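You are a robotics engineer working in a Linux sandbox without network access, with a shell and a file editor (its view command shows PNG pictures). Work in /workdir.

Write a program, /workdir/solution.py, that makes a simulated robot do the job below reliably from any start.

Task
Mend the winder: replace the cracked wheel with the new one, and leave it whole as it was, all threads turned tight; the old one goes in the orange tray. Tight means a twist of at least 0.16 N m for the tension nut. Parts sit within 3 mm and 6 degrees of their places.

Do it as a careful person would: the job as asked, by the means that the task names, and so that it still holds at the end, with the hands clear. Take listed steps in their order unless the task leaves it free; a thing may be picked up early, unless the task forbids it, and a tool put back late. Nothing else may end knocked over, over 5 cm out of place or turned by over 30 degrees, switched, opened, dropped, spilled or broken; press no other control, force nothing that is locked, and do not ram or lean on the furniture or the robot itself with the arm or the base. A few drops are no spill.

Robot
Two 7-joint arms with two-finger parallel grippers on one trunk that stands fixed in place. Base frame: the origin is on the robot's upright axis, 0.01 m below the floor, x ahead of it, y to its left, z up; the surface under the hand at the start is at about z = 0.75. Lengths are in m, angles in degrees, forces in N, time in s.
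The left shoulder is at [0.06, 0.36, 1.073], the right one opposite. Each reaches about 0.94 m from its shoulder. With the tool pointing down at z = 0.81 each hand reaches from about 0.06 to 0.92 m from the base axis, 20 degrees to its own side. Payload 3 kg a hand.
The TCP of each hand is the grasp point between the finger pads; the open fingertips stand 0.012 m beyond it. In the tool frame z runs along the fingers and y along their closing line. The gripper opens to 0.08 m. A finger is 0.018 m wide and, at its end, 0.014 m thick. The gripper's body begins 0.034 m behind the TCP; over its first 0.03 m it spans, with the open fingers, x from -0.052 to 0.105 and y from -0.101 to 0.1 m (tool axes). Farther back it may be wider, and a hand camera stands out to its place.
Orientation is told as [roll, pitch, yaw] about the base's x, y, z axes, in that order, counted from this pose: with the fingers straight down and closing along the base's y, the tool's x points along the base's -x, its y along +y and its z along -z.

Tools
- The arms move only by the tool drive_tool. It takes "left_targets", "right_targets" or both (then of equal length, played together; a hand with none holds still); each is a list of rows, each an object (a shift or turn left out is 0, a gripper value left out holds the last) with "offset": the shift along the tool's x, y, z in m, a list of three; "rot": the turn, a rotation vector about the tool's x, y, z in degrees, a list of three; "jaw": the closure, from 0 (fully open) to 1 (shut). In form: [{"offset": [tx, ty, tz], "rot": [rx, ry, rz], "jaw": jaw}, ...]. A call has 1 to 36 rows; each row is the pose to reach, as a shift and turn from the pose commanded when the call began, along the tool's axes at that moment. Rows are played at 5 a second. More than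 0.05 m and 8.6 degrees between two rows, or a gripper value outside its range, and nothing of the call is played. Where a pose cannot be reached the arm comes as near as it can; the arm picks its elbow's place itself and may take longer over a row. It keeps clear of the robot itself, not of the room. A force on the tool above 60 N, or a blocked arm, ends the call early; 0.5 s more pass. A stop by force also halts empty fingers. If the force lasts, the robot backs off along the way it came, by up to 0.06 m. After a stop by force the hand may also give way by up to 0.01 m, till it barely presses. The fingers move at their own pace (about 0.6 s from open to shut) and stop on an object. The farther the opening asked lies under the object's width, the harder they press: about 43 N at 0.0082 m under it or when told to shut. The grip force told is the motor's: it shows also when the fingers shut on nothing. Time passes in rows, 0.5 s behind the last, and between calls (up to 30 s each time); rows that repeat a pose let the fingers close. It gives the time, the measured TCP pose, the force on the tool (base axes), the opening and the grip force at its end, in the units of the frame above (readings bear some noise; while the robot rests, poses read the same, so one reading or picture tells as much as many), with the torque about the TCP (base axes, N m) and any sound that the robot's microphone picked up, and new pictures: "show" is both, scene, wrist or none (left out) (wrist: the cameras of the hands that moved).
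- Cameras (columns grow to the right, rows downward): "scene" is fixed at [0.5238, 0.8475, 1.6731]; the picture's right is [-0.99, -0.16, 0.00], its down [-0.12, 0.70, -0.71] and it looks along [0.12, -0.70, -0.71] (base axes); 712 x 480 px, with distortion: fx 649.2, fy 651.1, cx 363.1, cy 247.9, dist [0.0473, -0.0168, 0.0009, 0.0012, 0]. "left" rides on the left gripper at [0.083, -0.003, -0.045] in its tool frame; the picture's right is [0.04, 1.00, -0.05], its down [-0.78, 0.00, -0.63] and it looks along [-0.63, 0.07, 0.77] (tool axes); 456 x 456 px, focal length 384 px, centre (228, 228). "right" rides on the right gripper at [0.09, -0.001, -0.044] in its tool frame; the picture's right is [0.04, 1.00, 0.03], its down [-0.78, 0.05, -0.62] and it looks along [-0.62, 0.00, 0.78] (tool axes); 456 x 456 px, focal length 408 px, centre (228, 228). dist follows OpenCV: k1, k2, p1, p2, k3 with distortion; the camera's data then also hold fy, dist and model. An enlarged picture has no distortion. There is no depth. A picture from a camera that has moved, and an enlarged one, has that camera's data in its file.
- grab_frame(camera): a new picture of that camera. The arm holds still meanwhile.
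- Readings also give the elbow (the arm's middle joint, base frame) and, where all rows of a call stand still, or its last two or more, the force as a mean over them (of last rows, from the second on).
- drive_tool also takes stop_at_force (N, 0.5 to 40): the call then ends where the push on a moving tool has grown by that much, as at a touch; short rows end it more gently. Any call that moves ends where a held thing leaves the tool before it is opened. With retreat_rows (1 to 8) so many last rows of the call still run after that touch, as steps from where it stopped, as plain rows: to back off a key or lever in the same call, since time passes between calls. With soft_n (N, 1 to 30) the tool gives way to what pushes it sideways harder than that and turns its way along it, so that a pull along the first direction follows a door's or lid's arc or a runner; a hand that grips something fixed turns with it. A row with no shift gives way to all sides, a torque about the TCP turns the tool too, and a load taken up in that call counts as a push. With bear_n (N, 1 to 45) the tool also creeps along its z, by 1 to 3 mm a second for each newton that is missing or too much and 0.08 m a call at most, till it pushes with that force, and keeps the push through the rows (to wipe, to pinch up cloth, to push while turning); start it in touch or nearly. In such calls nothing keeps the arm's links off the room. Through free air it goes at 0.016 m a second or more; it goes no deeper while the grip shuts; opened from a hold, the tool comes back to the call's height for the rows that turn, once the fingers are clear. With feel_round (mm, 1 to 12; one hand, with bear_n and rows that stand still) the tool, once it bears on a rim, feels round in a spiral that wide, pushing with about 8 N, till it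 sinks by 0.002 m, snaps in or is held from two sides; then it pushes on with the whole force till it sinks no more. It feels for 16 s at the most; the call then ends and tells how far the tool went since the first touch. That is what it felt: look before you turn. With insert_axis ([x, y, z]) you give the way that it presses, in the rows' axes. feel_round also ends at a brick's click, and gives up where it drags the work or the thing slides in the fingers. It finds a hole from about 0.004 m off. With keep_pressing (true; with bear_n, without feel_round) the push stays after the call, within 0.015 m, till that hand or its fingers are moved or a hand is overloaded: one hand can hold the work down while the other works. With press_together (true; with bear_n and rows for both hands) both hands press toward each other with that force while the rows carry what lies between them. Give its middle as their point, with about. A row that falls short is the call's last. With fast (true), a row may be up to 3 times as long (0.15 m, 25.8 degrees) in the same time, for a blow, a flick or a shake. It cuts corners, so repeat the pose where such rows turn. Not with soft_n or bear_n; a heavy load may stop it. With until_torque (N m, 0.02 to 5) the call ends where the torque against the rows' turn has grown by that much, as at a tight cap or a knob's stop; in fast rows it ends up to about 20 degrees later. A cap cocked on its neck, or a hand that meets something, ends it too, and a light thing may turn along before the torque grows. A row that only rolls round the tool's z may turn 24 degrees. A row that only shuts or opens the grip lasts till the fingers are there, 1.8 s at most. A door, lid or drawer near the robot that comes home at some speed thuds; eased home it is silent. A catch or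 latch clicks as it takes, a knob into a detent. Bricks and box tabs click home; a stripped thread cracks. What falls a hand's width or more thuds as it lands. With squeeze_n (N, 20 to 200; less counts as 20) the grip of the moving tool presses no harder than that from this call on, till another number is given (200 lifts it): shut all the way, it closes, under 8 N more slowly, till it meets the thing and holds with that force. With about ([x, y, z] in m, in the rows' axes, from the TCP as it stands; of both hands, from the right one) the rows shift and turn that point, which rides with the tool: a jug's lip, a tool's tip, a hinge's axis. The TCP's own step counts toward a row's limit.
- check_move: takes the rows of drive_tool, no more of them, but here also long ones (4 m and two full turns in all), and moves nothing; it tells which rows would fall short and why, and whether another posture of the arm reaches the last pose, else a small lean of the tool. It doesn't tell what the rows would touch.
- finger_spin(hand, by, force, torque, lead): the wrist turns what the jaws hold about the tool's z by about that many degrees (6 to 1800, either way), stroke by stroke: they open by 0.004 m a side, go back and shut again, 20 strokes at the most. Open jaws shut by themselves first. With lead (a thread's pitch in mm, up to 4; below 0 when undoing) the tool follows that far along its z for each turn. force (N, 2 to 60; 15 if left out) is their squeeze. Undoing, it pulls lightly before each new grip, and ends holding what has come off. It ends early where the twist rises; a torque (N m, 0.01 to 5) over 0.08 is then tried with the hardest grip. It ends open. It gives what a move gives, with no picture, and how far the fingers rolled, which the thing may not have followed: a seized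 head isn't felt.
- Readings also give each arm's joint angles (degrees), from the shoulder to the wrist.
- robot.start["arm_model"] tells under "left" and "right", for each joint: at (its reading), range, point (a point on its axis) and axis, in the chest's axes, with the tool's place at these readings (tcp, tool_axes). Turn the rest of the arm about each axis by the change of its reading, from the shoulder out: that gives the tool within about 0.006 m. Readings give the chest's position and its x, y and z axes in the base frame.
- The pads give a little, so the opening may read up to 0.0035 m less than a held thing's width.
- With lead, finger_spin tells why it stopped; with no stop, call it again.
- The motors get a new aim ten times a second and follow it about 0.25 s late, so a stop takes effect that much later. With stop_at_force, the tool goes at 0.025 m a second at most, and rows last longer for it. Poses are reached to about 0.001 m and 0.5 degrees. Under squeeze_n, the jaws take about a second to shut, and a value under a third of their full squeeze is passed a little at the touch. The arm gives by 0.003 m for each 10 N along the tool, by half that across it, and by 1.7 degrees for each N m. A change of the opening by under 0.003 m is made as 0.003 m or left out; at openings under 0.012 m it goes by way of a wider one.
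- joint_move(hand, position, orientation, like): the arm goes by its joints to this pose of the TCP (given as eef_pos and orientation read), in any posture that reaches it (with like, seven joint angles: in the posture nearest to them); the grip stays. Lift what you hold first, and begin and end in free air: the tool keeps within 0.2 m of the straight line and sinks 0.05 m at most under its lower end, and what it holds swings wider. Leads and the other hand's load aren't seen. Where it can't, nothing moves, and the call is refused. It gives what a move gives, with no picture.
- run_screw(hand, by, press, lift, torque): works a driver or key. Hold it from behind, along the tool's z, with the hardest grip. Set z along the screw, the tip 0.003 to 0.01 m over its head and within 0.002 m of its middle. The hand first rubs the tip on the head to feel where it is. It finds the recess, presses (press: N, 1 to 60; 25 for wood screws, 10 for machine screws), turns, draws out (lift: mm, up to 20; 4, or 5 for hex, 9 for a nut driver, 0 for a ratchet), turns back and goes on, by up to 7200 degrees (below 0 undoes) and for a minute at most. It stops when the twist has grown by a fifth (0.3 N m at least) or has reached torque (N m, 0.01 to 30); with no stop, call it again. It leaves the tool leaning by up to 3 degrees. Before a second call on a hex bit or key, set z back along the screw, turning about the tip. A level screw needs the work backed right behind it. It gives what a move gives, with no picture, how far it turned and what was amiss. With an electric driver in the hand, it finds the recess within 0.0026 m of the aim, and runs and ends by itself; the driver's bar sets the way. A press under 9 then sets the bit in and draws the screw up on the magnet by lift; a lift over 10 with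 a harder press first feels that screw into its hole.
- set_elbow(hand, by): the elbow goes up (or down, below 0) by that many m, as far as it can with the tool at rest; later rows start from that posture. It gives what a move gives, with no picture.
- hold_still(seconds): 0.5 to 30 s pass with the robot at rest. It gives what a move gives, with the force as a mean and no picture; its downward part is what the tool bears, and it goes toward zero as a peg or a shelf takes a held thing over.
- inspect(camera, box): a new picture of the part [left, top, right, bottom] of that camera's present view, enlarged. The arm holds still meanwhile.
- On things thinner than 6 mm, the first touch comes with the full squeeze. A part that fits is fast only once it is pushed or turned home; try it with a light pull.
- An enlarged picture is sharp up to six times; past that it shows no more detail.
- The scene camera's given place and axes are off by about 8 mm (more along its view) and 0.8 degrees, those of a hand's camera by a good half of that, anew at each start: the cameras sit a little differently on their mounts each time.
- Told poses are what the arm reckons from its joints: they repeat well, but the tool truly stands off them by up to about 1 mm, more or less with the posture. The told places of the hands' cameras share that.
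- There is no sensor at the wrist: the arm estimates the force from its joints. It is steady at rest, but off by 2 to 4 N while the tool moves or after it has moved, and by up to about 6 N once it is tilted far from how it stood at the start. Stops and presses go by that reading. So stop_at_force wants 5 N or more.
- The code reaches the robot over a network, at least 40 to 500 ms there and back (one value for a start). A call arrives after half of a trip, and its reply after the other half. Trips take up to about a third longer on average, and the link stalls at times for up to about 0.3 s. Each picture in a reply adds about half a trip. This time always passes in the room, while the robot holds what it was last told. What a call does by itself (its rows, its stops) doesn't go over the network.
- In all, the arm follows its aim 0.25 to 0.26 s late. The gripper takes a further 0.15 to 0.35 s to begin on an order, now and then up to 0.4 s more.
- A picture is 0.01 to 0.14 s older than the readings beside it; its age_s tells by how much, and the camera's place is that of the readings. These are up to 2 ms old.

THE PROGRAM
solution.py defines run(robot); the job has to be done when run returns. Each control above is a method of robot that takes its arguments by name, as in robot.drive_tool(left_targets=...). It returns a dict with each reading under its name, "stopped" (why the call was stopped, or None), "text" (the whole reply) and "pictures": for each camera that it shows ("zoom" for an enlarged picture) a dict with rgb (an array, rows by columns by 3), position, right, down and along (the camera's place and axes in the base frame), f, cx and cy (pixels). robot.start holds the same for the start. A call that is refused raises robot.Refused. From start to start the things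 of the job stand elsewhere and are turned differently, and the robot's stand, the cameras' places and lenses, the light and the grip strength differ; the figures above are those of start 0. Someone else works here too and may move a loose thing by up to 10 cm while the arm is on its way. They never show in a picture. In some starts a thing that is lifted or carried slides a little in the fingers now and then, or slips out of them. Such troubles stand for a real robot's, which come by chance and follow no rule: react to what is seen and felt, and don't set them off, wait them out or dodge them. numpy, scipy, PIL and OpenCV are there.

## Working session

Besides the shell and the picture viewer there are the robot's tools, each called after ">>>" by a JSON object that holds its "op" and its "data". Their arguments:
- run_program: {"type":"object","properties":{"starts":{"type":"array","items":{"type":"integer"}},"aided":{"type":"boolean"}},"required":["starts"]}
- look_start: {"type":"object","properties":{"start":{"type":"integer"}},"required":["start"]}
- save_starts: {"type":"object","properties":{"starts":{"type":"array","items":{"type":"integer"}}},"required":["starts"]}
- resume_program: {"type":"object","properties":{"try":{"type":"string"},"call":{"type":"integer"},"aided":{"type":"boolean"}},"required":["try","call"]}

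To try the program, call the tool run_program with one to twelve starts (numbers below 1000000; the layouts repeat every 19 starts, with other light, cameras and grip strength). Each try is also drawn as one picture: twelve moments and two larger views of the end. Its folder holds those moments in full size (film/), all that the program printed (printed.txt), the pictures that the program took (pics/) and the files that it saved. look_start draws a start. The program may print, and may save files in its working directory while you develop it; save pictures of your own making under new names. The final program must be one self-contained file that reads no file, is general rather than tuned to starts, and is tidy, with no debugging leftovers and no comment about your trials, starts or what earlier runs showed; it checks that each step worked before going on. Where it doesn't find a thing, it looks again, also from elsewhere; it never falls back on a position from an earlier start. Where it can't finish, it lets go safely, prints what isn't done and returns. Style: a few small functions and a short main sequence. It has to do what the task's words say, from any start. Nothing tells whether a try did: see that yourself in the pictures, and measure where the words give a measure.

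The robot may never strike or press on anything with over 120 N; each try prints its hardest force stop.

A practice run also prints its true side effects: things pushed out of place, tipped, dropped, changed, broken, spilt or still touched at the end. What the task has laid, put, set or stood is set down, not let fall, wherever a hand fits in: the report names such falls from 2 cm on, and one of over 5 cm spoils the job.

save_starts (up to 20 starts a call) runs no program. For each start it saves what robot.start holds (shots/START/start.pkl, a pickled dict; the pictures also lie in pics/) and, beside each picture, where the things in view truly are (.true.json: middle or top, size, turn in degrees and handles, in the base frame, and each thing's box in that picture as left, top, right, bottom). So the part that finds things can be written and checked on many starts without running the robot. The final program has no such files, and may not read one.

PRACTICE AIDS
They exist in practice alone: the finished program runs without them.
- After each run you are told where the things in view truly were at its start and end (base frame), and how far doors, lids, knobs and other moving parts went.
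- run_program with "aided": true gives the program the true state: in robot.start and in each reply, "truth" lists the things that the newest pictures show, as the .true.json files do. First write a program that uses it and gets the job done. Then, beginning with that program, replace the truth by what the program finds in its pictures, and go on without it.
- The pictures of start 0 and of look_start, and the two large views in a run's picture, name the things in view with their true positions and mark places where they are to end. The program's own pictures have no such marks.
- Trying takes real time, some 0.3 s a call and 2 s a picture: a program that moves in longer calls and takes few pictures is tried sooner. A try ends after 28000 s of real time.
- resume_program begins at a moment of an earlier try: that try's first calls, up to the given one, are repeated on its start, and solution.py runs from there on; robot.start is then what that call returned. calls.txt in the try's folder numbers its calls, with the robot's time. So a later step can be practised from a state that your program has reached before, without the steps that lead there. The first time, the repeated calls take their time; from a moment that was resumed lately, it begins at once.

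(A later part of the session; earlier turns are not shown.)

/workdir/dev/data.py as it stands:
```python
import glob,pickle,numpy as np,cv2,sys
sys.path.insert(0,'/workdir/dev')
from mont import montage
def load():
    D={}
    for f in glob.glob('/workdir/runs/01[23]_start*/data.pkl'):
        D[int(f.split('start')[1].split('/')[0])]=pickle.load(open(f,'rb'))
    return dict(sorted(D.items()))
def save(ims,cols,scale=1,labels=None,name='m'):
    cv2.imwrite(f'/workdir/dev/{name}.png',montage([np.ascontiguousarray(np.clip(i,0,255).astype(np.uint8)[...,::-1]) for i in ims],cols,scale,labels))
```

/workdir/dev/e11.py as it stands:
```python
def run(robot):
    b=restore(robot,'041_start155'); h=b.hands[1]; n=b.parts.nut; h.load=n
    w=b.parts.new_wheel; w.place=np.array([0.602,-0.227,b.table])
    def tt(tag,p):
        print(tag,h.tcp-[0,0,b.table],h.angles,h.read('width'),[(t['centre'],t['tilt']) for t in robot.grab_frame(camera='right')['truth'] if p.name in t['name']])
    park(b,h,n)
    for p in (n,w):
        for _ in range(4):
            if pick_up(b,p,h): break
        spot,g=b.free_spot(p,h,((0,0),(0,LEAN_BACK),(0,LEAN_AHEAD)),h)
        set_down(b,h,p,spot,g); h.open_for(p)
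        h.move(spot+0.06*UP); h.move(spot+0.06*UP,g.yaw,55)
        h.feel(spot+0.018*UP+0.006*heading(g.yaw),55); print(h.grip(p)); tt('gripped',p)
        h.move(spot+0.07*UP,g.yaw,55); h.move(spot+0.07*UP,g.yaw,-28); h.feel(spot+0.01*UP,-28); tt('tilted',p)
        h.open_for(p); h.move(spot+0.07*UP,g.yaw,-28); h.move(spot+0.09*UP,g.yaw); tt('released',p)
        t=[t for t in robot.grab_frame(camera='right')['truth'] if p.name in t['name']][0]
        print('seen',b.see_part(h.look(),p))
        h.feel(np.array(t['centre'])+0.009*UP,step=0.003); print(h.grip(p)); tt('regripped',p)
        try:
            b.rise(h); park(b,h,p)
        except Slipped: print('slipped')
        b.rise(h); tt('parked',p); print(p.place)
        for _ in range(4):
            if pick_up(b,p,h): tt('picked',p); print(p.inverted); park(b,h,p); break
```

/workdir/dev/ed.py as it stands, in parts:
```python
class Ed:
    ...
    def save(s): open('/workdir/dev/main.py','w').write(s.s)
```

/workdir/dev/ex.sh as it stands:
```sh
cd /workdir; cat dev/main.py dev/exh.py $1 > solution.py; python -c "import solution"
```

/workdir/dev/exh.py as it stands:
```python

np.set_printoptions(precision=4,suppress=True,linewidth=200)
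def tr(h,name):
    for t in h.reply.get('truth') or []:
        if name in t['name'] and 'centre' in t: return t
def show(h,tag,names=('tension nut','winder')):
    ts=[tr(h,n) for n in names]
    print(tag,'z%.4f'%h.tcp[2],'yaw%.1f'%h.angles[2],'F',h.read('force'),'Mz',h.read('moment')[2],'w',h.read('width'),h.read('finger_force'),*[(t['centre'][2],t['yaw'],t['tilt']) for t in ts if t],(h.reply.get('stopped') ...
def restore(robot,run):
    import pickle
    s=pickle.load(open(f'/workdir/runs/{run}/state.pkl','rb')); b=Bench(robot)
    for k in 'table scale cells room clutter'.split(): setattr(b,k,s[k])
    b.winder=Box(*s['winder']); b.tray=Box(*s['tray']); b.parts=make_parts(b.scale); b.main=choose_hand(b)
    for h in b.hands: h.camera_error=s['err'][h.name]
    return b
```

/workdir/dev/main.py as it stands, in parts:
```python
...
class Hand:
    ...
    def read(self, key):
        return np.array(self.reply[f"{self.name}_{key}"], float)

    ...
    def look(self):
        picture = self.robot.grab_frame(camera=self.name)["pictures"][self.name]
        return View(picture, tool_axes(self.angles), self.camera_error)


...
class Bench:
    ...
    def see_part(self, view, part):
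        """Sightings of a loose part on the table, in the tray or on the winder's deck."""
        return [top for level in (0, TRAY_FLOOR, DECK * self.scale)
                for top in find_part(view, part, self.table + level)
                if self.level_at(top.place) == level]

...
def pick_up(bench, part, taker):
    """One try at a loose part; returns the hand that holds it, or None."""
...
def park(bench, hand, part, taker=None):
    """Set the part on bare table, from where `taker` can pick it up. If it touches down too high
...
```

>>> {"op": "resume_program", "data": {"try": "041_start155", "call": 117, "aided": true}}

```text
start 155: the program crashed; ended at 342 s after 84 calls; force stops 0; side effects: the hand isn't clear of winder nut; picture: runs/046_start155/film.png
truly, at the start (base frame, m): bobbin winder middle [0.667, -0.032, 0.8], turned -96.0 degrees; new wheel middle [0.602, -0.227, 0.754], turned 111.0 degrees; pressure disc middle [0.667, -0.032, 0.818], turned -96.0 degrees; tension spring middle [0.667, -0.032, 0.832], turned -96.0 degrees; tension nut middle [0.667, -0.032, 0.85], turned -96.0 degrees; cracked wheel middle [0.667, -0.032, 0.807], turned -96.0 degrees; orange tray top [0.654, 0.175, 0.751], turned -96.0 degrees; orange tray middle [0.654, 0.175, 0.76], turned -96.0 degrees; binding nut middle [0.623, 0.404, 0.77], turned -113.0 degrees; binding strip middle [0.729, 0.36, 0.766], turned -113.0 degrees; card rest middle [0.697, 0.42, 0.755], turned -113.0 degrees; cream cotton swatch middle [0.657, 0.483, 0.764], turned -113.0 degrees; purple lining swatch middle [0.794, 0.426, 0.764], turned -113.0 degrees; leaflet middle [0.969, 0.089, 0.889], turned -102.0 degrees
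truly, at the end (base frame, m): bobbin winder middle [0.666, -0.032, 0.8], turned -96.0 degrees; new wheel middle [0.602, -0.227, 0.754], turned 111.0 degrees; pressure disc middle [0.666, -0.032, 0.818], turned -96.0 degrees; tension spring middle [0.666, -0.032, 0.832], turned -96.0 degrees; tension nut middle [0.539, 0.008, 0.756], turned 82.0 degrees; cracked wheel middle [0.666, -0.032, 0.807], turned -96.0 degrees; orange tray top [0.654, 0.175, 0.751], turned -96.0 degrees; orange tray middle [0.654, 0.175, 0.76], turned -96.0 degrees; binding strip middle [0.729, 0.36, 0.766], turned -113.0 degrees; binding nut middle [0.623, 0.404, 0.77], turned -113.0 degrees; leaflet middle [0.969, 0.089, 0.889], turned -102.0 degrees; card rest middle [0.697, 0.42, 0.755], turned -113.0 degrees; cream cotton swatch middle [0.657, 0.483, 0.764], turned -113.0 degrees
True
gripped [ 0.7474 -0.2114  0.0175] [  0.1  54.9 -92.8] 0.0277 [([0.748, -0.207, 0.755], 0)]
tilted [ 0.7477 -0.2054  0.0206] [  0.1 -27.9 -92.3] 0.0277 [([0.748, -0.214, 0.762], 83)]
released [ 0.7477 -0.2058  0.0898] [  0.1  -0.2 -92.3] 0.0428 [([0.748, -0.212, 0.761], 90)]
seen []
True
regripped [ 0.7481 -0.212   0.0233] [ -0.5   0.1 -92.3] 0.0277 [([0.749, -0.212, 0.761], 90)]
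parked [ 0.6948 -0.2051  0.1452] [-0.2 -0.2 73.3] 0.0 [([0.712, -0.18, 0.755], 0)]
[ 0.6924 -0.2139  0.7465]
picked [ 0.712  -0.1804  0.145 ] [  0.2   0.  105.5] 0.0281 [([0.712, -0.18, 0.887], 0)]
False
Traceback (most recent call last):
  File "solution.py", line 1214, in run
    if pick_up(b,p,h): tt('picked',p); print(p.inverted); park(b,h,p); break
                                                          ~~~~^^^^^^^
  File "solution.py", line 925, in park
    if set_down(bench, hand, part, spot, grip):
       ~~~~~~~~^^^^^^^^^^^^^^^^^^^^^^^^^^^^^^^
  File "solution.py", line 900, in set_down
    hand.move(tcp + 0.03 * UP, grip.yaw, grip.pitch, step=0.02)
    ~~~~~~~~~^^^^^^^^^^^^^^^^^^^^^^^^^^^^^^^^^^^^^^^^^^^^^^^^^^
  File "solution.py", line 421, in move
    stopped = self.drive(rows[:36], **options)
  File "solution.py", line 393, in drive
    raise Slipped
<run_path>.Slipped
```

```bash
cd /workdir && python - <<'E'
s=open('dev/e11.py').read()
s=s.replace("n=b.parts.nut; h.load=n","n=b.parts.disc; n.place=np.array([.692,-.214,b.table]); b.parts.nut.place=np.array([.556,.066,b.table]); b.parts.spring.place=np.array([.772,-.174,b.table])").replace("    park(b,h,n)\n","").replace("in (n,w)","in (w,n)")
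s=s[:s.index("        for _ in range(4):\n            if pick_up(b,p,h): tt")]+"        print('seen',b.see_part(h.look(),p))\n"
open('dev/e12.py','w').write(s)
E
sh dev/ex.sh dev/e12.py
```

```text
(no output)
```

>>> {"op": "resume_program", "data": {"try": "041_start155", "call": 157, "aided": true}}

```text
start 155: the program ran to its end; ended at 477 s after 119 calls; force stops 0; side effects: none; picture: runs/047_start155/film.png
truly, at the start (base frame, m): bobbin winder middle [0.667, -0.032, 0.8], turned -96.0 degrees; new wheel middle [0.602, -0.227, 0.754], turned 111.0 degrees; pressure disc middle [0.667, -0.032, 0.818], turned -96.0 degrees; tension spring middle [0.667, -0.032, 0.832], turned -96.0 degrees; tension nut middle [0.667, -0.032, 0.85], turned -96.0 degrees; cracked wheel middle [0.667, -0.032, 0.807], turned -96.0 degrees; orange tray top [0.654, 0.175, 0.751], turned -96.0 degrees; orange tray middle [0.654, 0.175, 0.76], turned -96.0 degrees; binding nut middle [0.623, 0.404, 0.77], turned -113.0 degrees; binding strip middle [0.729, 0.36, 0.766], turned -113.0 degrees; card rest middle [0.697, 0.42, 0.755], turned -113.0 degrees; cream cotton swatch middle [0.657, 0.483, 0.764], turned -113.0 degrees; purple lining swatch middle [0.794, 0.426, 0.764], turned -113.0 degrees; leaflet middle [0.969, 0.089, 0.889], turned -102.0 degrees
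truly, at the end (base frame, m): 
True
gripped [ 0.8115 -0.2596  0.0176] [  0.   55.3 -97. ] 0.0384 [([0.812, -0.256, 0.754], 0)]
tilted [ 0.8121 -0.2536  0.0249] [  0.  -27.8 -97.4] 0.0384 [([0.811, -0.264, 0.767], 86)]
released [ 0.8119 -0.2542  0.0904] [  0.   -0.2 -96.6] 0.0533 [([0.812, -0.263, 0.767], 90)]
seen []
True
regripped [ 0.8119 -0.2625  0.0295] [ -0.1   0.2 -96.6] 0.0378 [([0.813, -0.263, 0.766], 90)]
parked [ 0.5571 -0.1635  0.1451] [ 0.4  0.  21.7] 0.0 [([0.559, -0.155, 0.754], 0)]
[ 0.5483 -0.1664  0.7465]
seen [Circle(place=array([ 0.5573, -0.155 ,  0.76  ]), radius=np.float64(0.01971003268312931), score=np.float64(0.963056726268999), colour='light', plain=np.float64(1.0))]
True
gripped [ 0.6934 -0.253   0.0177] [  0.1  54.9 174.9] 0.0323 [([0.7, -0.254, 0.751], 0)]
tilted [ 0.7002 -0.2538  0.0234] [  0.2 -27.8 174.2] 0.0323 [([0.688, -0.253, 0.763], 87)]
released [ 0.7005 -0.2536  0.0903] [  0.3   0.2 174.3] 0.0475 [([0.688, -0.253, 0.763], 90)]
seen []
True
regripped [ 0.6874 -0.2534  0.0255] [ -0.2   0.  174.4] 0.0325 [([0.688, -0.254, 0.763], 90)]
slipped
parked [ 0.7856 -0.2436  0.1457] [ 0.  -0.3 25.2] 0.0061 []
[ 0.7    -0.254   0.7465]
seen []
```

```bash
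cd /workdir && for p in "025_start13 cracked" "031_start104 cracked" "035_start118 spring"; do set -- $p; echo == $1; grep "TRUE.*$2" runs/$1/log.txt | tail -3 | cut -c1-130; grep -B3 -m1 "Slipped" runs/$1/log.txt | cut -c1-200; done; echo; grep -l "slipped" runs/*/printed.txt; grep -l "Slipped" runs/*/log.txt | wc -l; ls runs/*/log.txt | wc -l
```

```text
== 025_start13
512.6 #297      TRUE cracked wheel [0.735, 0.078, 0.81] -122.0 0 [0.803, 0.817]
516.3 #298      TRUE cracked wheel [0.734, 0.077, 0.878] -122.0 1 [0.871, 0.886]
517.9 #299      TRUE cracked wheel [0.642, 0.126, 0.769] -118.0 59 [0.742, 0.797]
212.8 #128     INJECT tension nut
214.4 #129       . l 5  0.6845 0.2254 h0.0613 [-0.1, -0.2, -27.4] F [0.4, 0.2, 0.6] Mz 0.29 w 0.0372 0.0 heard: thud
214.4 #129       TRUE tension nut [0.696, 0.223, 0.756] 7.0 0 [0.748, 0.764]
214.4 #129    ! set_down Slipped()
== 031_start104
197.7 #122    < free_spot ([ 0.556  -0.19    0.7379] (0.015 48.92 0))
197.7 #122    > set_down  right nut [ 0.556  -0.19    0.7379] (0.015 48.92 0)
202.0 #123       . r 22  0.5602 -0.1721 h0.1444 [-0.2, -0.1, 63.9] F [-0.2, 1.2, 0.8] Mz 0.04 w 0.0213 0.1 q -28 22 47 130 -26 38 -25 heard: thud stopped in row 20 (right hand): the held thing left th
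202.0 #123    ! set_down Slipped()
== 035_start118
499.4 #268    < slide_down True
502.7 #269      . l 13  0.6158 0.0117 h0.0832 [-0.1, 0.2, -59.3] F [0.3, -1.0, -1.8] Mz 0.04 w 0.0311 0.6 q -6 49 43 100 -43 49 -2
503.8 #270      . l 1 squee=30 0.6159 0.0118 h0.0831 [-0.1, 0.2, -59.2] F [0.7, -1.9, -1.0] Mz 0.05 w 0.0296 29.5 q -6 49 43 100 -43 49 -2
503.8 #270   ! fit_spring Slipped()

runs/040_start152/printed.txt
runs/040_start154/printed.txt
runs/040_start155/printed.txt
runs/041_start151/printed.txt
runs/047_start155/printed.txt
38
141
```

```bash
cd /workdir && python -c "
from PIL import Image
import glob
a=[Image.open(sorted(glob.glob('runs/%s/film/*'%n))[-1]).convert('RGB') for n in ('025_start13','031_start104')]
m=Image.new('RGB',(1280,400)); m.paste(a[0],(0,0)); m.paste(a[1],(640,0)); m.save('dev/m.png')"; grep -n "Slipped\|> bring" runs/031_start104/log.txt | cut -c1-120;  grep -B2 "Slipped" runs/031_start104/log.txt | tail -4 | cut -c1-200
```

```text
50: 70.5 #46  > bring  nut park
156:202.0 #123    ! set_down Slipped()
157:202.0 #123   ! park Slipped()
190:230.9 #142  > bring  spring park
214:259.9 #155  > bring  disc park
238:290.2 #168  > bring  wheel lay_in_tray
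197.7 #122    > set_down  right nut [ 0.556  -0.19    0.7379] (0.015 48.92 0)
202.0 #123       . r 22  0.5602 -0.1721 h0.1444 [-0.2, -0.1, 63.9] F [-0.2, 1.2, 0.8] Mz 0.04 w 0.0213 0.1 q -28 22 47 130 -26 38 -25 heard: thud stopped in row 20 (right hand): the held thing left th
202.0 #123    ! set_down Slipped()
202.0 #123   ! park Slipped()
```

View /workdir/dev/m.png

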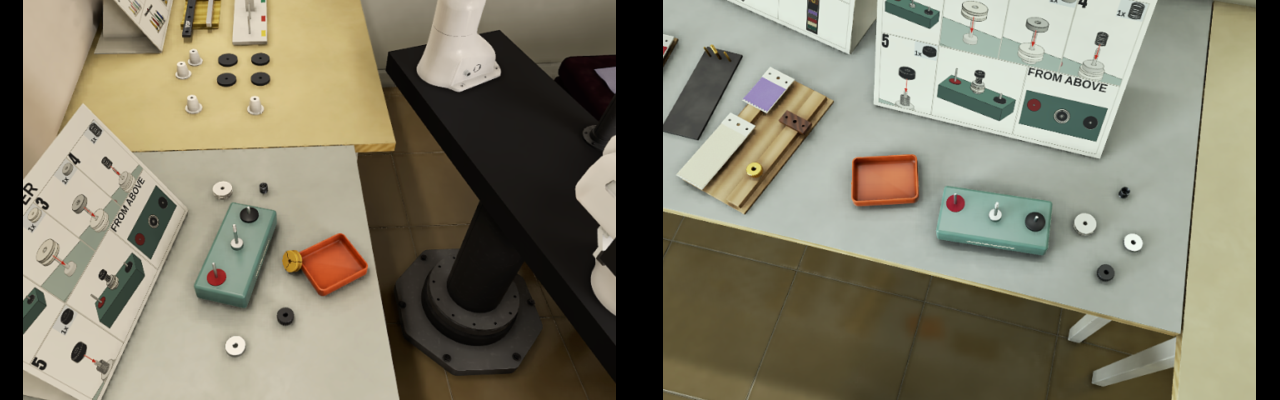

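```bash
cd /workdir && cp dev/main.py solution.py && cp dev/main.py dev/main_048.py && python -c "import solution" && awk 'length>100' solution.py | wc -l; diff dev/main_040.py solution.py; cat dev/sm.py; sed -n '238,262p' runs/031_start104/log.txt | grep -v " \. " | cut -c1-150
```

```text
0
908a909,919
> def lay_flat(bench, hand, part):
>     """Let go of a part that stands on its rim, and stroke over it so that it topples."""
>     part.place = at_height(hand.tcp, bench.table)
>     over = part.place + UP * (FINGERTIP + max(2 * part.radius - 0.004, part.height + 0.004))
>     ahead = heading(hand.angles[2])
>     hand.open_for(part)
>     hand.feel(over - 0.03 * ahead, step=0.003)
>     hand.jaws(0)
>     hand.feel(over + 0.01 * ahead)
> 
> 
910c921,922
<     """Set the part on bare table, from where `taker` can pick it up."""
---
>     """Set the part on bare table, from where `taker` can pick it up. If it touches down too high
>     at every spot, it has tilted in the fingers."""
914c926
<             return True
---
>             break
916c928,930
<     raise Failed(f"the {part.name} cannot be set down")
---
>     else:
>         lay_flat(bench, hand, part)
>     return True
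"""one line per run: end state, events"""
import sys,glob,re,os,numpy as np
for d in sorted(glob.glob(f'/workdir/runs/{sys.argv[1]}_start*'),key=lambda d:(d.split('/')[-1][:3],int(d.split('start')[1]))):
    L=open(d+'/log.txt').read().split('\n')
    wy=[float(l.split('] ')[1].split()[0]) for l in L if 'TRUE bobbin' in l]
    ev=[]
    for i,l in enumerate(L):
        t=l.split('#')[0].strip()
        m=re.search(r'! (\w+) (\w+)',l)
        if m and '! ' not in L[i-1]: ev.append(f'{t}:{m[2]}@{m[1]}')
        m=re.search(r'< (slide_down|start_thread|screw_on|set_down|lay_in_tray|take_off|triangulate) (False|None)',l)
        if m: ev.append(f'{t}:{m[1]}X')
        if 'feel_=' in l: ev.append(f'{t}:spiral')
        if '> stand_up' in l: ev.append(f'{t}:stand_up')
        if '> turn_over' in l: ev.append(f'{t}:turn_over')
        if 'at its end' in l: ev.append(f'{t}:JOINT')
        elif 'out of reach' in l: ev.append(f'{t}:short')
        if 'STAY' in l and float(l.split()[-2])>1.2*float(l.split()[-1]): ev.append(t+':stay'+'/'.join(l.split()[-2:]))
    tq=[]
    for i,l in enumerate(L):
        if '< tighten True' in l: tq=[re.search(r'Mz (\S+)',x)[1] for x in L[:i] if ' Mz ' in x][-4:]
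    print(d.split('/')[-1],[l for l in L if 'END' in l][0].split('table')[0].strip(),'picks',sum('> pick_up' in l for l in L),'dyaw',wy and (wy[-1]-wy[0]+180)%360-180,'tq',*tq,'|',*ev[:20],open(d+'/printed.txt').read().strip()[:150] if os.path.exists(d+'/printed.txt') else '')
290.2 #168  > bring  wheel lay_in_tray
290.2 #168   > take_off  wheel
294.3 #170    > search  right winder <lambda> [0.6025 0.0074 0.7821]
294.3 #171    < search ([0.6027 0.0074 0.7821] -1.474 [0.0886 0.187 ])
309.9 #176   < take_off right
309.9 #176   > park  right wheel left
309.9 #176    > free_spot  wheel right ((0 0)) left
309.9 #176    < free_spot ([0.548  0.162  0.7379] (0.015 -58.07 0))
309.9 #176    > set_down  right wheel [0.548  0.162  0.7379] (0.015 -58.07 0)
322.5 #181    < set_down True
322.5 #181   < park True
322.5 #181   > pick_up  wheel[0.548  0.162  0.7379] left
```

>>> {"op": "run_program", "data": {"starts": [160,161,162,163,164,165,166,167,168,169,170,174]}}

```text
start 160: the program ran to its end; ended at 794 s after 406 calls; force stops 0; side effects: none; picture: runs/048_start160/film.png
truly, at the start (base frame, m): bobbin winder middle [0.658, -0.181, 0.791], turned -79.0 degrees; new wheel middle [0.829, -0.185, 0.745], turned -161.0 degrees; pressure disc middle [0.658, -0.181, 0.81], turned -79.0 degrees; tension spring middle [0.658, -0.181, 0.823], turned -79.0 degrees; tension nut middle [0.658, -0.181, 0.841], turned -79.0 degrees; cracked wheel middle [0.658, -0.181, 0.799], turned -79.0 degrees; orange tray top [0.682, 0.057, 0.742], turned -100.0 degrees; orange tray middle [0.682, 0.057, 0.75], turned -100.0 degrees; binding nut middle [0.71, 0.235, 0.763], turned -124.0 degrees; binding strip middle [0.808, 0.168, 0.76], turned -124.0 degrees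; card rest middle [0.79, 0.238, 0.747], turned -124.0 degrees; cream cotton swatch middle [0.764, 0.313, 0.757], turned -124.0 degrees; purple lining swatch middle [0.891, 0.226, 0.757], turned -124.0 degrees; cone holder middle [0.739, -0.607, 0.757], turned -76.0 degrees
truly, at the end (base frame, m): bobbin winder middle [0.659, -0.181, 0.791], turned -79.0 degrees; new wheel middle [0.66, -0.181, 0.799], turned 148.0 degrees; pressure disc middle [0.659, -0.181, 0.81], turned -79.0 degrees; tension spring middle [0.66, -0.181, 0.823], turned -78.0 degrees; tension nut middle [0.659, -0.181, 0.841], turned -86.0 degrees; cracked wheel middle [0.685, 0.059, 0.749], turned -82.0 degrees; orange tray top [0.682, 0.057, 0.742], turned -100.0 degrees

start 161: the program ran to its end; ended at 767 s after 388 calls; force stops 0; side effects: none; picture: runs/048_start161/film.png
truly, at the start (base frame, m): bobbin winder middle [0.603, 0.007, 0.787], turned -91.0 degrees; new wheel middle [0.634, -0.146, 0.744], turned -168.0 degrees; pressure disc middle [0.603, 0.007, 0.805], turned -91.0 degrees; tension spring middle [0.603, 0.007, 0.817], turned -91.0 degrees; tension nut middle [0.603, 0.007, 0.834], turned -91.0 degrees; cracked wheel middle [0.603, 0.007, 0.794], turned -91.0 degrees; orange tray top [0.639, 0.21, 0.742], turned -74.0 degrees; orange tray middle [0.639, 0.21, 0.75], turned -74.0 degrees; binding nut middle [0.604, 0.432, 0.762], turned -107.0 degrees; binding strip middle [0.713, 0.398, 0.759], turned -107.0 degrees; card rest middle [0.676, 0.454, 0.746], turned -107.0 degrees; cream cotton swatch middle [0.63, 0.514, 0.756], turned -107.0 degrees; purple lining swatch middle [0.771, 0.47, 0.756], turned -107.0 degrees; leaflet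 middle [0.879, 0.054, 0.875], turned -93.0 degrees
truly, at the end (base frame, m): bobbin winder middle [0.605, 0.009, 0.787], turned -91.0 degrees; new wheel middle [0.605, 0.009, 0.794], turned 91.0 degrees; pressure disc middle [0.606, 0.009, 0.805], turned -91.0 degrees; cracked wheel middle [0.644, 0.207, 0.748], turned -74.0 degrees; orange tray top [0.639, 0.21, 0.742], turned -74.0 degrees; binding nut middle [0.604, 0.432, 0.762], turned -107.0 degrees; cream cotton swatch middle [0.63, 0.514, 0.756], turned -107.0 degrees

start 162: the program ran to its end; ended at 564 s after 316 calls; force stops 0; side effects: winder spring on the floor; picture: runs/048_start162/film.png
truly, at the start (base frame, m): bobbin winder middle [0.772, -0.076, 0.793], turned -110.0 degrees; new wheel middle [0.774, -0.246, 0.746], turned 125.0 degrees; pressure disc middle [0.772, -0.076, 0.812], turned -110.0 degrees; tension spring middle [0.772, -0.076, 0.826], turned -110.0 degrees; tension nut middle [0.772, -0.076, 0.844], turned -110.0 degrees; cracked wheel middle [0.772, -0.076, 0.801], turned -110.0 degrees; orange tray top [0.744, 0.141, 0.743], turned -71.0 degrees; binding nut middle [0.674, 0.33, 0.762], turned -120.0 degrees; orange tray middle [0.744, 0.141, 0.751], turned -71.0 degrees; binding strip middle [0.779, 0.27, 0.759], turned -120.0 degrees; card rest middle [0.753, 0.337, 0.747], turned -120.0 degrees; cream cotton swatch middle [0.719, 0.409, 0.756], turned -120.0 degrees
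truly, at the end (base frame, m): bobbin winder middle [0.772, -0.076, 0.793], turned -110.0 degrees; new wheel middle [0.774, -0.246, 0.746], turned 125.0 degrees; pressure disc middle [0.772, -0.076, 0.812], turned -110.0 degrees; tension nut middle [0.652, -0.047, 0.747], turned -17.0 degrees; cracked wheel middle [0.772, -0.076, 0.801], turned -110.0 degrees; orange tray top [0.744, 0.141, 0.743], turned -71.0 degrees
The tension spring slipped and is fetched again.
Stopped: the tension spring is not to be seen within reach. Not done: take off the spring, take off the disc, put the cracked wheel in the tray, fit the new wheel, refit the disc, refit the spring, screw the nut tight.

start 163: the program ran to its end; ended at 910 s after 537 calls; force stops 1, the hardest at 60 N; side effects: none; picture: runs/048_start163/film.png
truly, at the start (base frame, m): bobbin winder middle [0.723, -0.009, 0.781], turned -93.0 degrees; new wheel middle [0.845, 0.081, 0.737], turned 155.0 degrees; pressure disc middle [0.723, -0.009, 0.799], turned -93.0 degrees; tension nut middle [0.723, -0.009, 0.829], turned -93.0 degrees; cracked wheel middle [0.723, -0.009, 0.788], turned -93.0 degrees; orange tray top [0.766, 0.177, 0.734], turned -81.0 degrees; binding nut middle [0.718, 0.357, 0.753], turned -123.0 degrees; cream cotton swatch middle [0.769, 0.433, 0.748], turned -123.0 degrees; orange tray middle [0.766, 0.177, 0.742], turned -81.0 degrees; binding strip middle [0.815, 0.293, 0.75], turned -123.0 degrees; card rest middle [0.796, 0.361, 0.738], turned -123.0 degrees
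truly, at the end (base frame, m): bobbin winder middle [0.723, -0.008, 0.781], turned -93.0 degrees; new wheel middle [0.723, -0.008, 0.788], turned 107.0 degrees; pressure disc middle [0.723, -0.007, 0.799], turned -81.0 degrees; tension nut middle [0.723, -0.008, 0.829], turned -79.0 degrees; cracked wheel middle [0.77, 0.176, 0.741], turned -101.0 degrees; orange tray top [0.766, 0.177, 0.734], turned -81.0 degrees

start 164: the program ran to its end; ended at 2676 s after 1143 calls; force stops 0; side effects: none; picture: runs/048_start164/film.png
truly, at the start (base frame, m): bobbin winder middle [0.677, -0.276, 0.795], turned -74.0 degrees; new wheel middle [0.621, -0.498, 0.751], turned -136.0 degrees; pressure disc middle [0.677, -0.276, 0.813], turned -74.0 degrees; tension spring middle [0.677, -0.276, 0.826], turned -74.0 degrees; tension nut middle [0.677, -0.276, 0.843], turned -74.0 degrees; cracked wheel middle [0.677, -0.276, 0.802], turned -74.0 degrees; orange tray top [0.666, -0.041, 0.748], turned -87.0 degrees; orange tray middle [0.666, -0.041, 0.756], turned -87.0 degrees; binding nut middle [0.697, 0.127, 0.767], turned -100.0 degrees
truly, at the end (base frame, m): bobbin winder middle [0.681, -0.274, 0.795], turned -74.0 degrees; new wheel middle [0.681, -0.274, 0.802], turned -110.0 degrees; pressure disc middle [0.682, -0.274, 0.813], turned -71.0 degrees; tension spring middle [0.681, -0.274, 0.826], turned -77.0 degrees; tension nut middle [0.681, -0.274, 0.843], turned 114.0 degrees; cracked wheel middle [0.671, -0.038, 0.754], turned -102.0 degrees; orange tray top [0.667, -0.041, 0.748], turned -87.0 degrees

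start 165: the program ran to its end; ended at 883 s after 518 calls; force stops 0; side effects: none; picture: runs/048_start165/film.png
truly, at the start (base frame, m): bobbin winder middle [0.734, 0.078, 0.802], turned -122.0 degrees; new wheel middle [0.728, -0.102, 0.755], turned 180.0 degrees; pressure disc middle [0.734, 0.078, 0.821], turned -122.0 degrees; tension spring middle [0.734, 0.078, 0.835], turned -122.0 degrees; tension nut middle [0.734, 0.078, 0.854], turned -122.0 degrees; cracked wheel middle [0.734, 0.078, 0.81], turned -122.0 degrees; orange tray top [0.574, 0.15, 0.752], turned -167.0 degrees; cone holder middle [0.592, -0.351, 0.765], turned -59.0 degrees; cone holder middle [0.739, -0.401, 0.765], turned -96.0 degrees; orange tray middle [0.574, 0.15, 0.761], turned -167.0 degrees; binding nut middle [0.698, 0.471, 0.77], turned -94.0 degrees; cream cotton swatch middle [0.704, 0.56, 0.765], turned -94.0 degrees; binding strip middle [0.809, 0.464, 0.768], turned -94.0 degrees; card rest middle [0.761, 0.511, 0.756], turned -94.0 degrees
truly, at the end (base frame, m): bobbin winder middle [0.737, 0.077, 0.802], turned -123.0 degrees; new wheel middle [0.737, 0.077, 0.81], turned 69.0 degrees; pressure disc middle [0.737, 0.076, 0.821], turned -117.0 degrees; tension spring middle [0.737, 0.076, 0.835], turned -131.0 degrees; tension nut middle [0.737, 0.077, 0.854], turned -44.0 degrees; cracked wheel middle [0.578, 0.148, 0.759], turned -123.0 degrees; orange tray top [0.574, 0.148, 0.752], turned -167.0 degrees; cone pad middle [0.525, -0.553, 0.752], turned -105.0 degrees; cone pad middle [0.548, -0.466, 0.752], turned -105.0 degrees; cone holder middle [0.592, -0.351, 0.765], turned -59.0 degrees; cone pad middle [0.635, -0.489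, 0.752], turned -105.0 degrees

start 166: the program ran to its end; ended at 1000 s after 467 calls; force stops 0; side effects: none; picture: runs/048_start166/film.png
truly, at the start (base frame, m): bobbin winder middle [0.703, 0.151, 0.799], turned -114.0 degrees; new wheel middle [0.597, 0.002, 0.753], turned -11.0 degrees; pressure disc middle [0.703, 0.151, 0.818], turned -114.0 degrees; tension spring middle [0.703, 0.151, 0.832], turned -114.0 degrees; tension nut middle [0.703, 0.151, 0.85], turned -114.0 degrees; cracked wheel middle [0.703, 0.151, 0.807], turned -114.0 degrees; orange tray top [0.581, 0.376, 0.75], turned -70.0 degrees; orange tray middle [0.581, 0.376, 0.759], turned -70.0 degrees; binding strip middle [0.643, 0.507, 0.766], turned -121.0 degrees; binding nut middle [0.54, 0.57, 0.769], turned -121.0 degrees; card rest middle [0.618, 0.571, 0.754], turned -121.0 degrees; purple lining swatch middle [0.717, 0.56, 0.763], turned -121.0 degrees; cream cotton swatch middle [0.584, 0.641, 0.763], turned -121.0 degrees
truly, at the end (base frame, m): bobbin winder middle [0.704, 0.152, 0.799], turned -114.0 degrees; new wheel middle [0.704, 0.152, 0.807], turned -80.0 degrees; pressure disc middle [0.704, 0.152, 0.818], turned -113.0 degrees; tension spring middle [0.703, 0.153, 0.832], turned -113.0 degrees; tension nut middle [0.704, 0.152, 0.85], turned -10.0 degrees; cracked wheel middle [0.584, 0.377, 0.757], turned -68.0 degrees; orange tray top [0.581, 0.376, 0.75], turned -70.0 degrees; binding nut middle [0.54, 0.57, 0.769], turned -121.0 degrees; orange tray middle [0.581, 0.376, 0.759], turned -70.0 degrees; cream cotton swatch middle [0.584, 0.641, 0.763], turned -121.0 degrees; binding strip middle [0.643, 0.507, 0.766],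 turned -121.0 degrees; card rest middle [0.618, 0.571, 0.754], turned -121.0 degrees

start 167: the program ran to its end; ended at 696 s after 370 calls; force stops 0; side effects: none; picture: runs/048_start167/film.png
truly, at the start (base frame, m): bobbin winder middle [0.702, 0.011, 0.801], turned -81.0 degrees; new wheel middle [0.724, -0.228, 0.755], turned 31.0 degrees; pressure disc middle [0.702, 0.011, 0.82], turned -81.0 degrees; tension spring middle [0.702, 0.011, 0.834], turned -81.0 degrees; tension nut middle [0.702, 0.011, 0.852], turned -81.0 degrees; cracked wheel middle [0.702, 0.011, 0.809], turned -81.0 degrees; orange tray top [0.692, 0.235, 0.752], turned -97.0 degrees; binding nut middle [0.646, 0.364, 0.77], turned -56.0 degrees; cream cotton swatch middle [0.592, 0.444, 0.764], turned -56.0 degrees; orange tray middle [0.692, 0.235, 0.76], turned -97.0 degrees; card rest middle [0.671, 0.439, 0.755], turned -56.0 degrees; binding strip middle [0.741, 0.43, 0.767], turned -56.0 degrees
truly, at the end (base frame, m): bobbin winder middle [0.703, 0.011, 0.801], turned -81.0 degrees; new wheel middle [0.703, 0.011, 0.809], turned 24.0 degrees; pressure disc middle [0.703, 0.01, 0.82], turned -80.0 degrees; tension spring middle [0.703, 0.011, 0.834], turned -82.0 degrees; tension nut middle [0.703, 0.011, 0.852], turned -19.0 degrees; cracked wheel middle [0.695, 0.233, 0.759], turned -117.0 degrees; orange tray top [0.692, 0.235, 0.752], turned -97.0 degrees; cream cotton swatch middle [0.592, 0.444, 0.764], turned -56.0 degrees

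start 168: the program ran to its end; ended at 852 s after 380 calls; force stops 0; side effects: none; picture: runs/048_start168/film.png
truly, at the start (base frame, m): bobbin winder middle [0.555, -0.003, 0.786], turned -54.0 degrees; new wheel middle [0.73, -0.199, 0.741], turned 94.0 degrees; pressure disc middle [0.555, -0.003, 0.805], turned -54.0 degrees; tension spring middle [0.555, -0.003, 0.819], turned -54.0 degrees; tension nut middle [0.555, -0.003, 0.836], turned -54.0 degrees; cracked wheel middle [0.555, -0.003, 0.794], turned -54.0 degrees; orange tray top [0.561, 0.184, 0.738], turned -81.0 degrees; orange tray middle [0.561, 0.184, 0.746], turned -81.0 degrees; binding nut middle [0.504, 0.418, 0.757], turned -82.0 degrees; binding strip middle [0.624, 0.436, 0.754], turned -82.0 degrees
truly, at the end (base frame, m): bobbin winder middle [0.556, -0.002, 0.786], turned -55.0 degrees; new wheel middle [0.557, -0.002, 0.794], turned -153.0 degrees; pressure disc middle [0.557, -0.002, 0.805], turned -54.0 degrees; tension spring middle [0.556, -0.002, 0.819], turned -56.0 degrees; tension nut middle [0.556, -0.002, 0.836], turned 25.0 degrees; card rest middle [0.563, 0.47, 0.742], turned -82.0 degrees; binding strip middle [0.624, 0.436, 0.754], turned -82.0 degrees

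start 169: the program ran to its end; ended at 935 s after 554 calls; force stops 0; side effects: none; picture: runs/048_start169/film.png
truly, at the start (base frame, m): bobbin winder middle [0.767, -0.038, 0.794], turned -83.0 degrees; new wheel middle [0.78, -0.175, 0.751], turned -114.0 degrees; pressure disc middle [0.767, -0.038, 0.812], turned -83.0 degrees; tension spring middle [0.767, -0.038, 0.825], turned -83.0 degrees; tension nut middle [0.767, -0.038, 0.842], turned -83.0 degrees; cracked wheel middle [0.767, -0.038, 0.801], turned -83.0 degrees; orange tray top [0.751, 0.156, 0.748], turned -84.0 degrees; orange tray middle [0.751, 0.156, 0.758], turned -84.0 degrees; binding nut middle [0.736, 0.332, 0.766], turned -83.0 degrees; card rest middle [0.794, 0.383, 0.752], turned -83.0 degrees
truly, at the end (base frame, m): bobbin winder middle [0.767, -0.038, 0.794], turned -83.0 degrees; new wheel middle [0.767, -0.037, 0.801], turned -105.0 degrees; pressure disc middle [0.768, -0.037, 0.812], turned -63.0 degrees; tension spring middle [0.768, -0.038, 0.825], turned -86.0 degrees; tension nut middle [0.767, -0.038, 0.842], turned -151.0 degrees; cracked wheel middle [0.756, 0.153, 0.755], turned -40.0 degrees; orange tray top [0.751, 0.156, 0.749], turned -84.0 degrees
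The pressure disc slipped and is fetched again.
The new wheel slipped and is fetched again.

start 170: the program ran to its end; ended at 935 s after 478 calls; force stops 0; side effects: none; picture: runs/048_start170/film.png
truly, at the start (base frame, m): bobbin winder middle [0.554, -0.115, 0.8], turned -81.0 degrees; new wheel middle [0.458, -0.052, 0.755], turned 40.0 degrees; pressure disc middle [0.554, -0.115, 0.818], turned -81.0 degrees; tension spring middle [0.554, -0.115, 0.831], turned -81.0 degrees; tension nut middle [0.554, -0.115, 0.848], turned -81.0 degrees; cracked wheel middle [0.554, -0.115, 0.807], turned -81.0 degrees; orange tray top [0.586, 0.111, 0.753], turned -98.0 degrees; orange tray middle [0.586, 0.111, 0.762], turned -98.0 degrees; cone holder middle [0.564, -0.402, 0.765], turned -132.0 degrees; leaflet middle [0.88, 0.024, 0.882], turned -96.0 degrees; cone holder middle [0.735, -0.433, 0.765], turned -96.0 degrees; cone pad middle [0.567, -0.507, 0.753], turned -95.0 degrees; cone pad middle [0.657, -0.515, 0.753], turned -95.0 degrees; cone holder middle [0.729, -0.557, 0.765], turned -58.0 degrees; cone pad middle [0.559, -0.596, 0.753], turned -95.0 degrees
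truly, at the end (base frame, m): bobbin winder middle [0.556, -0.115, 0.8], turned -81.0 degrees; new wheel middle [0.556, -0.115, 0.807], turned 21.0 degrees; pressure disc middle [0.556, -0.115, 0.818], turned -76.0 degrees; tension spring middle [0.556, -0.116, 0.831], turned -80.0 degrees; tension nut middle [0.556, -0.115, 0.848], turned -36.0 degrees; cracked wheel middle [0.59, 0.116, 0.759], turned -89.0 degrees; binding nut middle [0.593, 0.492, 0.773], turned -103.0 degrees; cone holder middle [0.564, -0.402, 0.765], turned -132.0 degrees; cone pad middle [0.567, -0.507, 0.753], turned -95.0 degrees; cone pad middle [0.559, -0.596, 0.753], turned -95.0 degrees; cream cotton swatch middle [0.613, 0.574, 0.768], turned -103.0 degrees
The tension nut slipped and is fetched again.

start 174: the program ran to its end; ended at 819 s after 388 calls; force stops 0; side effects: none; picture: runs/048_start174/film.png
truly, at the start (base frame, m): bobbin winder middle [0.667, -0.032, 0.8], turned -96.0 degrees; new wheel middle [0.602, -0.227, 0.754], turned 111.0 degrees; pressure disc middle [0.667, -0.032, 0.818], turned -96.0 degrees; tension spring middle [0.667, -0.032, 0.832], turned -96.0 degrees; tension nut middle [0.667, -0.032, 0.85], turned -96.0 degrees; cracked wheel middle [0.667, -0.032, 0.807], turned -96.0 degrees; orange tray top [0.654, 0.175, 0.751], turned -96.0 degrees; orange tray middle [0.654, 0.175, 0.76], turned -96.0 degrees; binding nut middle [0.623, 0.404, 0.77], turned -113.0 degrees; binding strip middle [0.729, 0.36, 0.766], turned -113.0 degrees
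truly, at the end (base frame, m): bobbin winder middle [0.666, -0.031, 0.8], turned -96.0 degrees; new wheel middle [0.666, -0.031, 0.807], turned 57.0 degrees; pressure disc middle [0.666, -0.031, 0.818], turned -91.0 degrees; tension spring middle [0.665, -0.031, 0.832], turned -95.0 degrees; tension nut middle [0.666, -0.031, 0.85], turned -122.0 degrees; cracked wheel middle [0.657, 0.172, 0.758], turned -103.0 degrees; orange tray top [0.656, 0.175, 0.751], turned -96.0 degrees
```

```bash
cd /workdir && cat dev/pics.py dev/pv.py | head -50; ls runs/048_start164/pics | wc -l; ls runs/048_start164/pics | head -4; cat runs/048_start164/pics/$(ls runs/048_start164/pics | grep json | sed -n 30p)
```

```text
"""montage of a run's pictures: RUN first last [scale]"""
import sys; sys.path.insert(0,'/workdir/dev')
from pv import *
from data import save
P=sorted(glob.glob(f'/workdir/runs/{sys.argv[1]}/pics/*.png'),key=lambda p:int(os.path.basename(p).split('_')[0]))[int(sys.argv[2]):int(sys.argv[3]) or None]
save([np.array(Image.open(p).convert('RGB')) for p in P],4,float(sys.argv[4]) if len(sys.argv)>4 else .65,[os.path.basename(p) for p in P])
import json,sys,pickle,glob,numpy as np
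sys.path.insert(0,'/workdir/dev')
from PIL import Image
import main as M
def view(png,err=None):
    j=json.load(open(png[:-4]+'.json')); 
    pic=dict(j); pic['rgb']=np.array(Image.open(png).convert('RGB'))
    # tool axes guessed from the camera's
    r,d,a=(np.array(j[k]) for k in('right','down','along'))
    y=r; z=-0.625*d+0.78*a; x=np.cross(y,z); T=np.array([x,y,z]).T
    return M.View(pic,T,np.zeros(3) if err is None else err)
def state(run): return pickle.load(open(f'/workdir/runs/{run}/state.pkl','rb'))
import re,os
def looks(run):
    """(png, hand, call, truth dict) for each picture of an aided run"""
    d=f'/workdir/runs/{run}'
    calls=[int(l.split()[0]) for l in open(d+'/calls.txt') if 'grab_frame' in l or 'inspect' in l]
    pics=sorted((p for p in glob.glob(d+'/pics/*.png') if '/000_' not in p),key=lambda p:int(os.path.basename(p).split('_')[0]))
    total=int(open(d+'/calls.txt').read().split('\n')[-2].split()[0]); n=int(re.search(r'#(\d+)',[l for l in open(d+'/log.txt') if 'END cpu' in l][0])[1])
    if total-n>20: calls=[c-(total-n) for c in calls if c>total-n]; pics=pics[-len(calls):]
    ev=[]
    for l in open(d+'/log.txt'):
        m=re.match(r'\s*[\d.]+ #(\d+)\s+TRUE (.*?) (\[.*?\]) (\S+) (\S+)',l)
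        if m: ev.append((int(m[1]),m[2],np.array(eval(m[3])),float(m[4]),float(m[5])))
    out=[]
    for c,p in zip(calls,pics):
        out.append((p,'left' if 'left' in os.path.basename(p) else 'right',c,{n:(x,y,t) for k,n,x,y,t in ev if k<=c}))
    return out
186
000_left.json
000_left.png
000_right.json
000_right.png
{"position": [0.4774, -0.3287, 0.9379], "right": [-0.0745, 0.9969, 0.0253], "down": [0.8633, 0.0518, 0.5019], "along": [0.4991, 0.0592, -0.8646], "f": 385.6, "cx": 228.0, "cy": 228.0, "age_s": 0.03}
```

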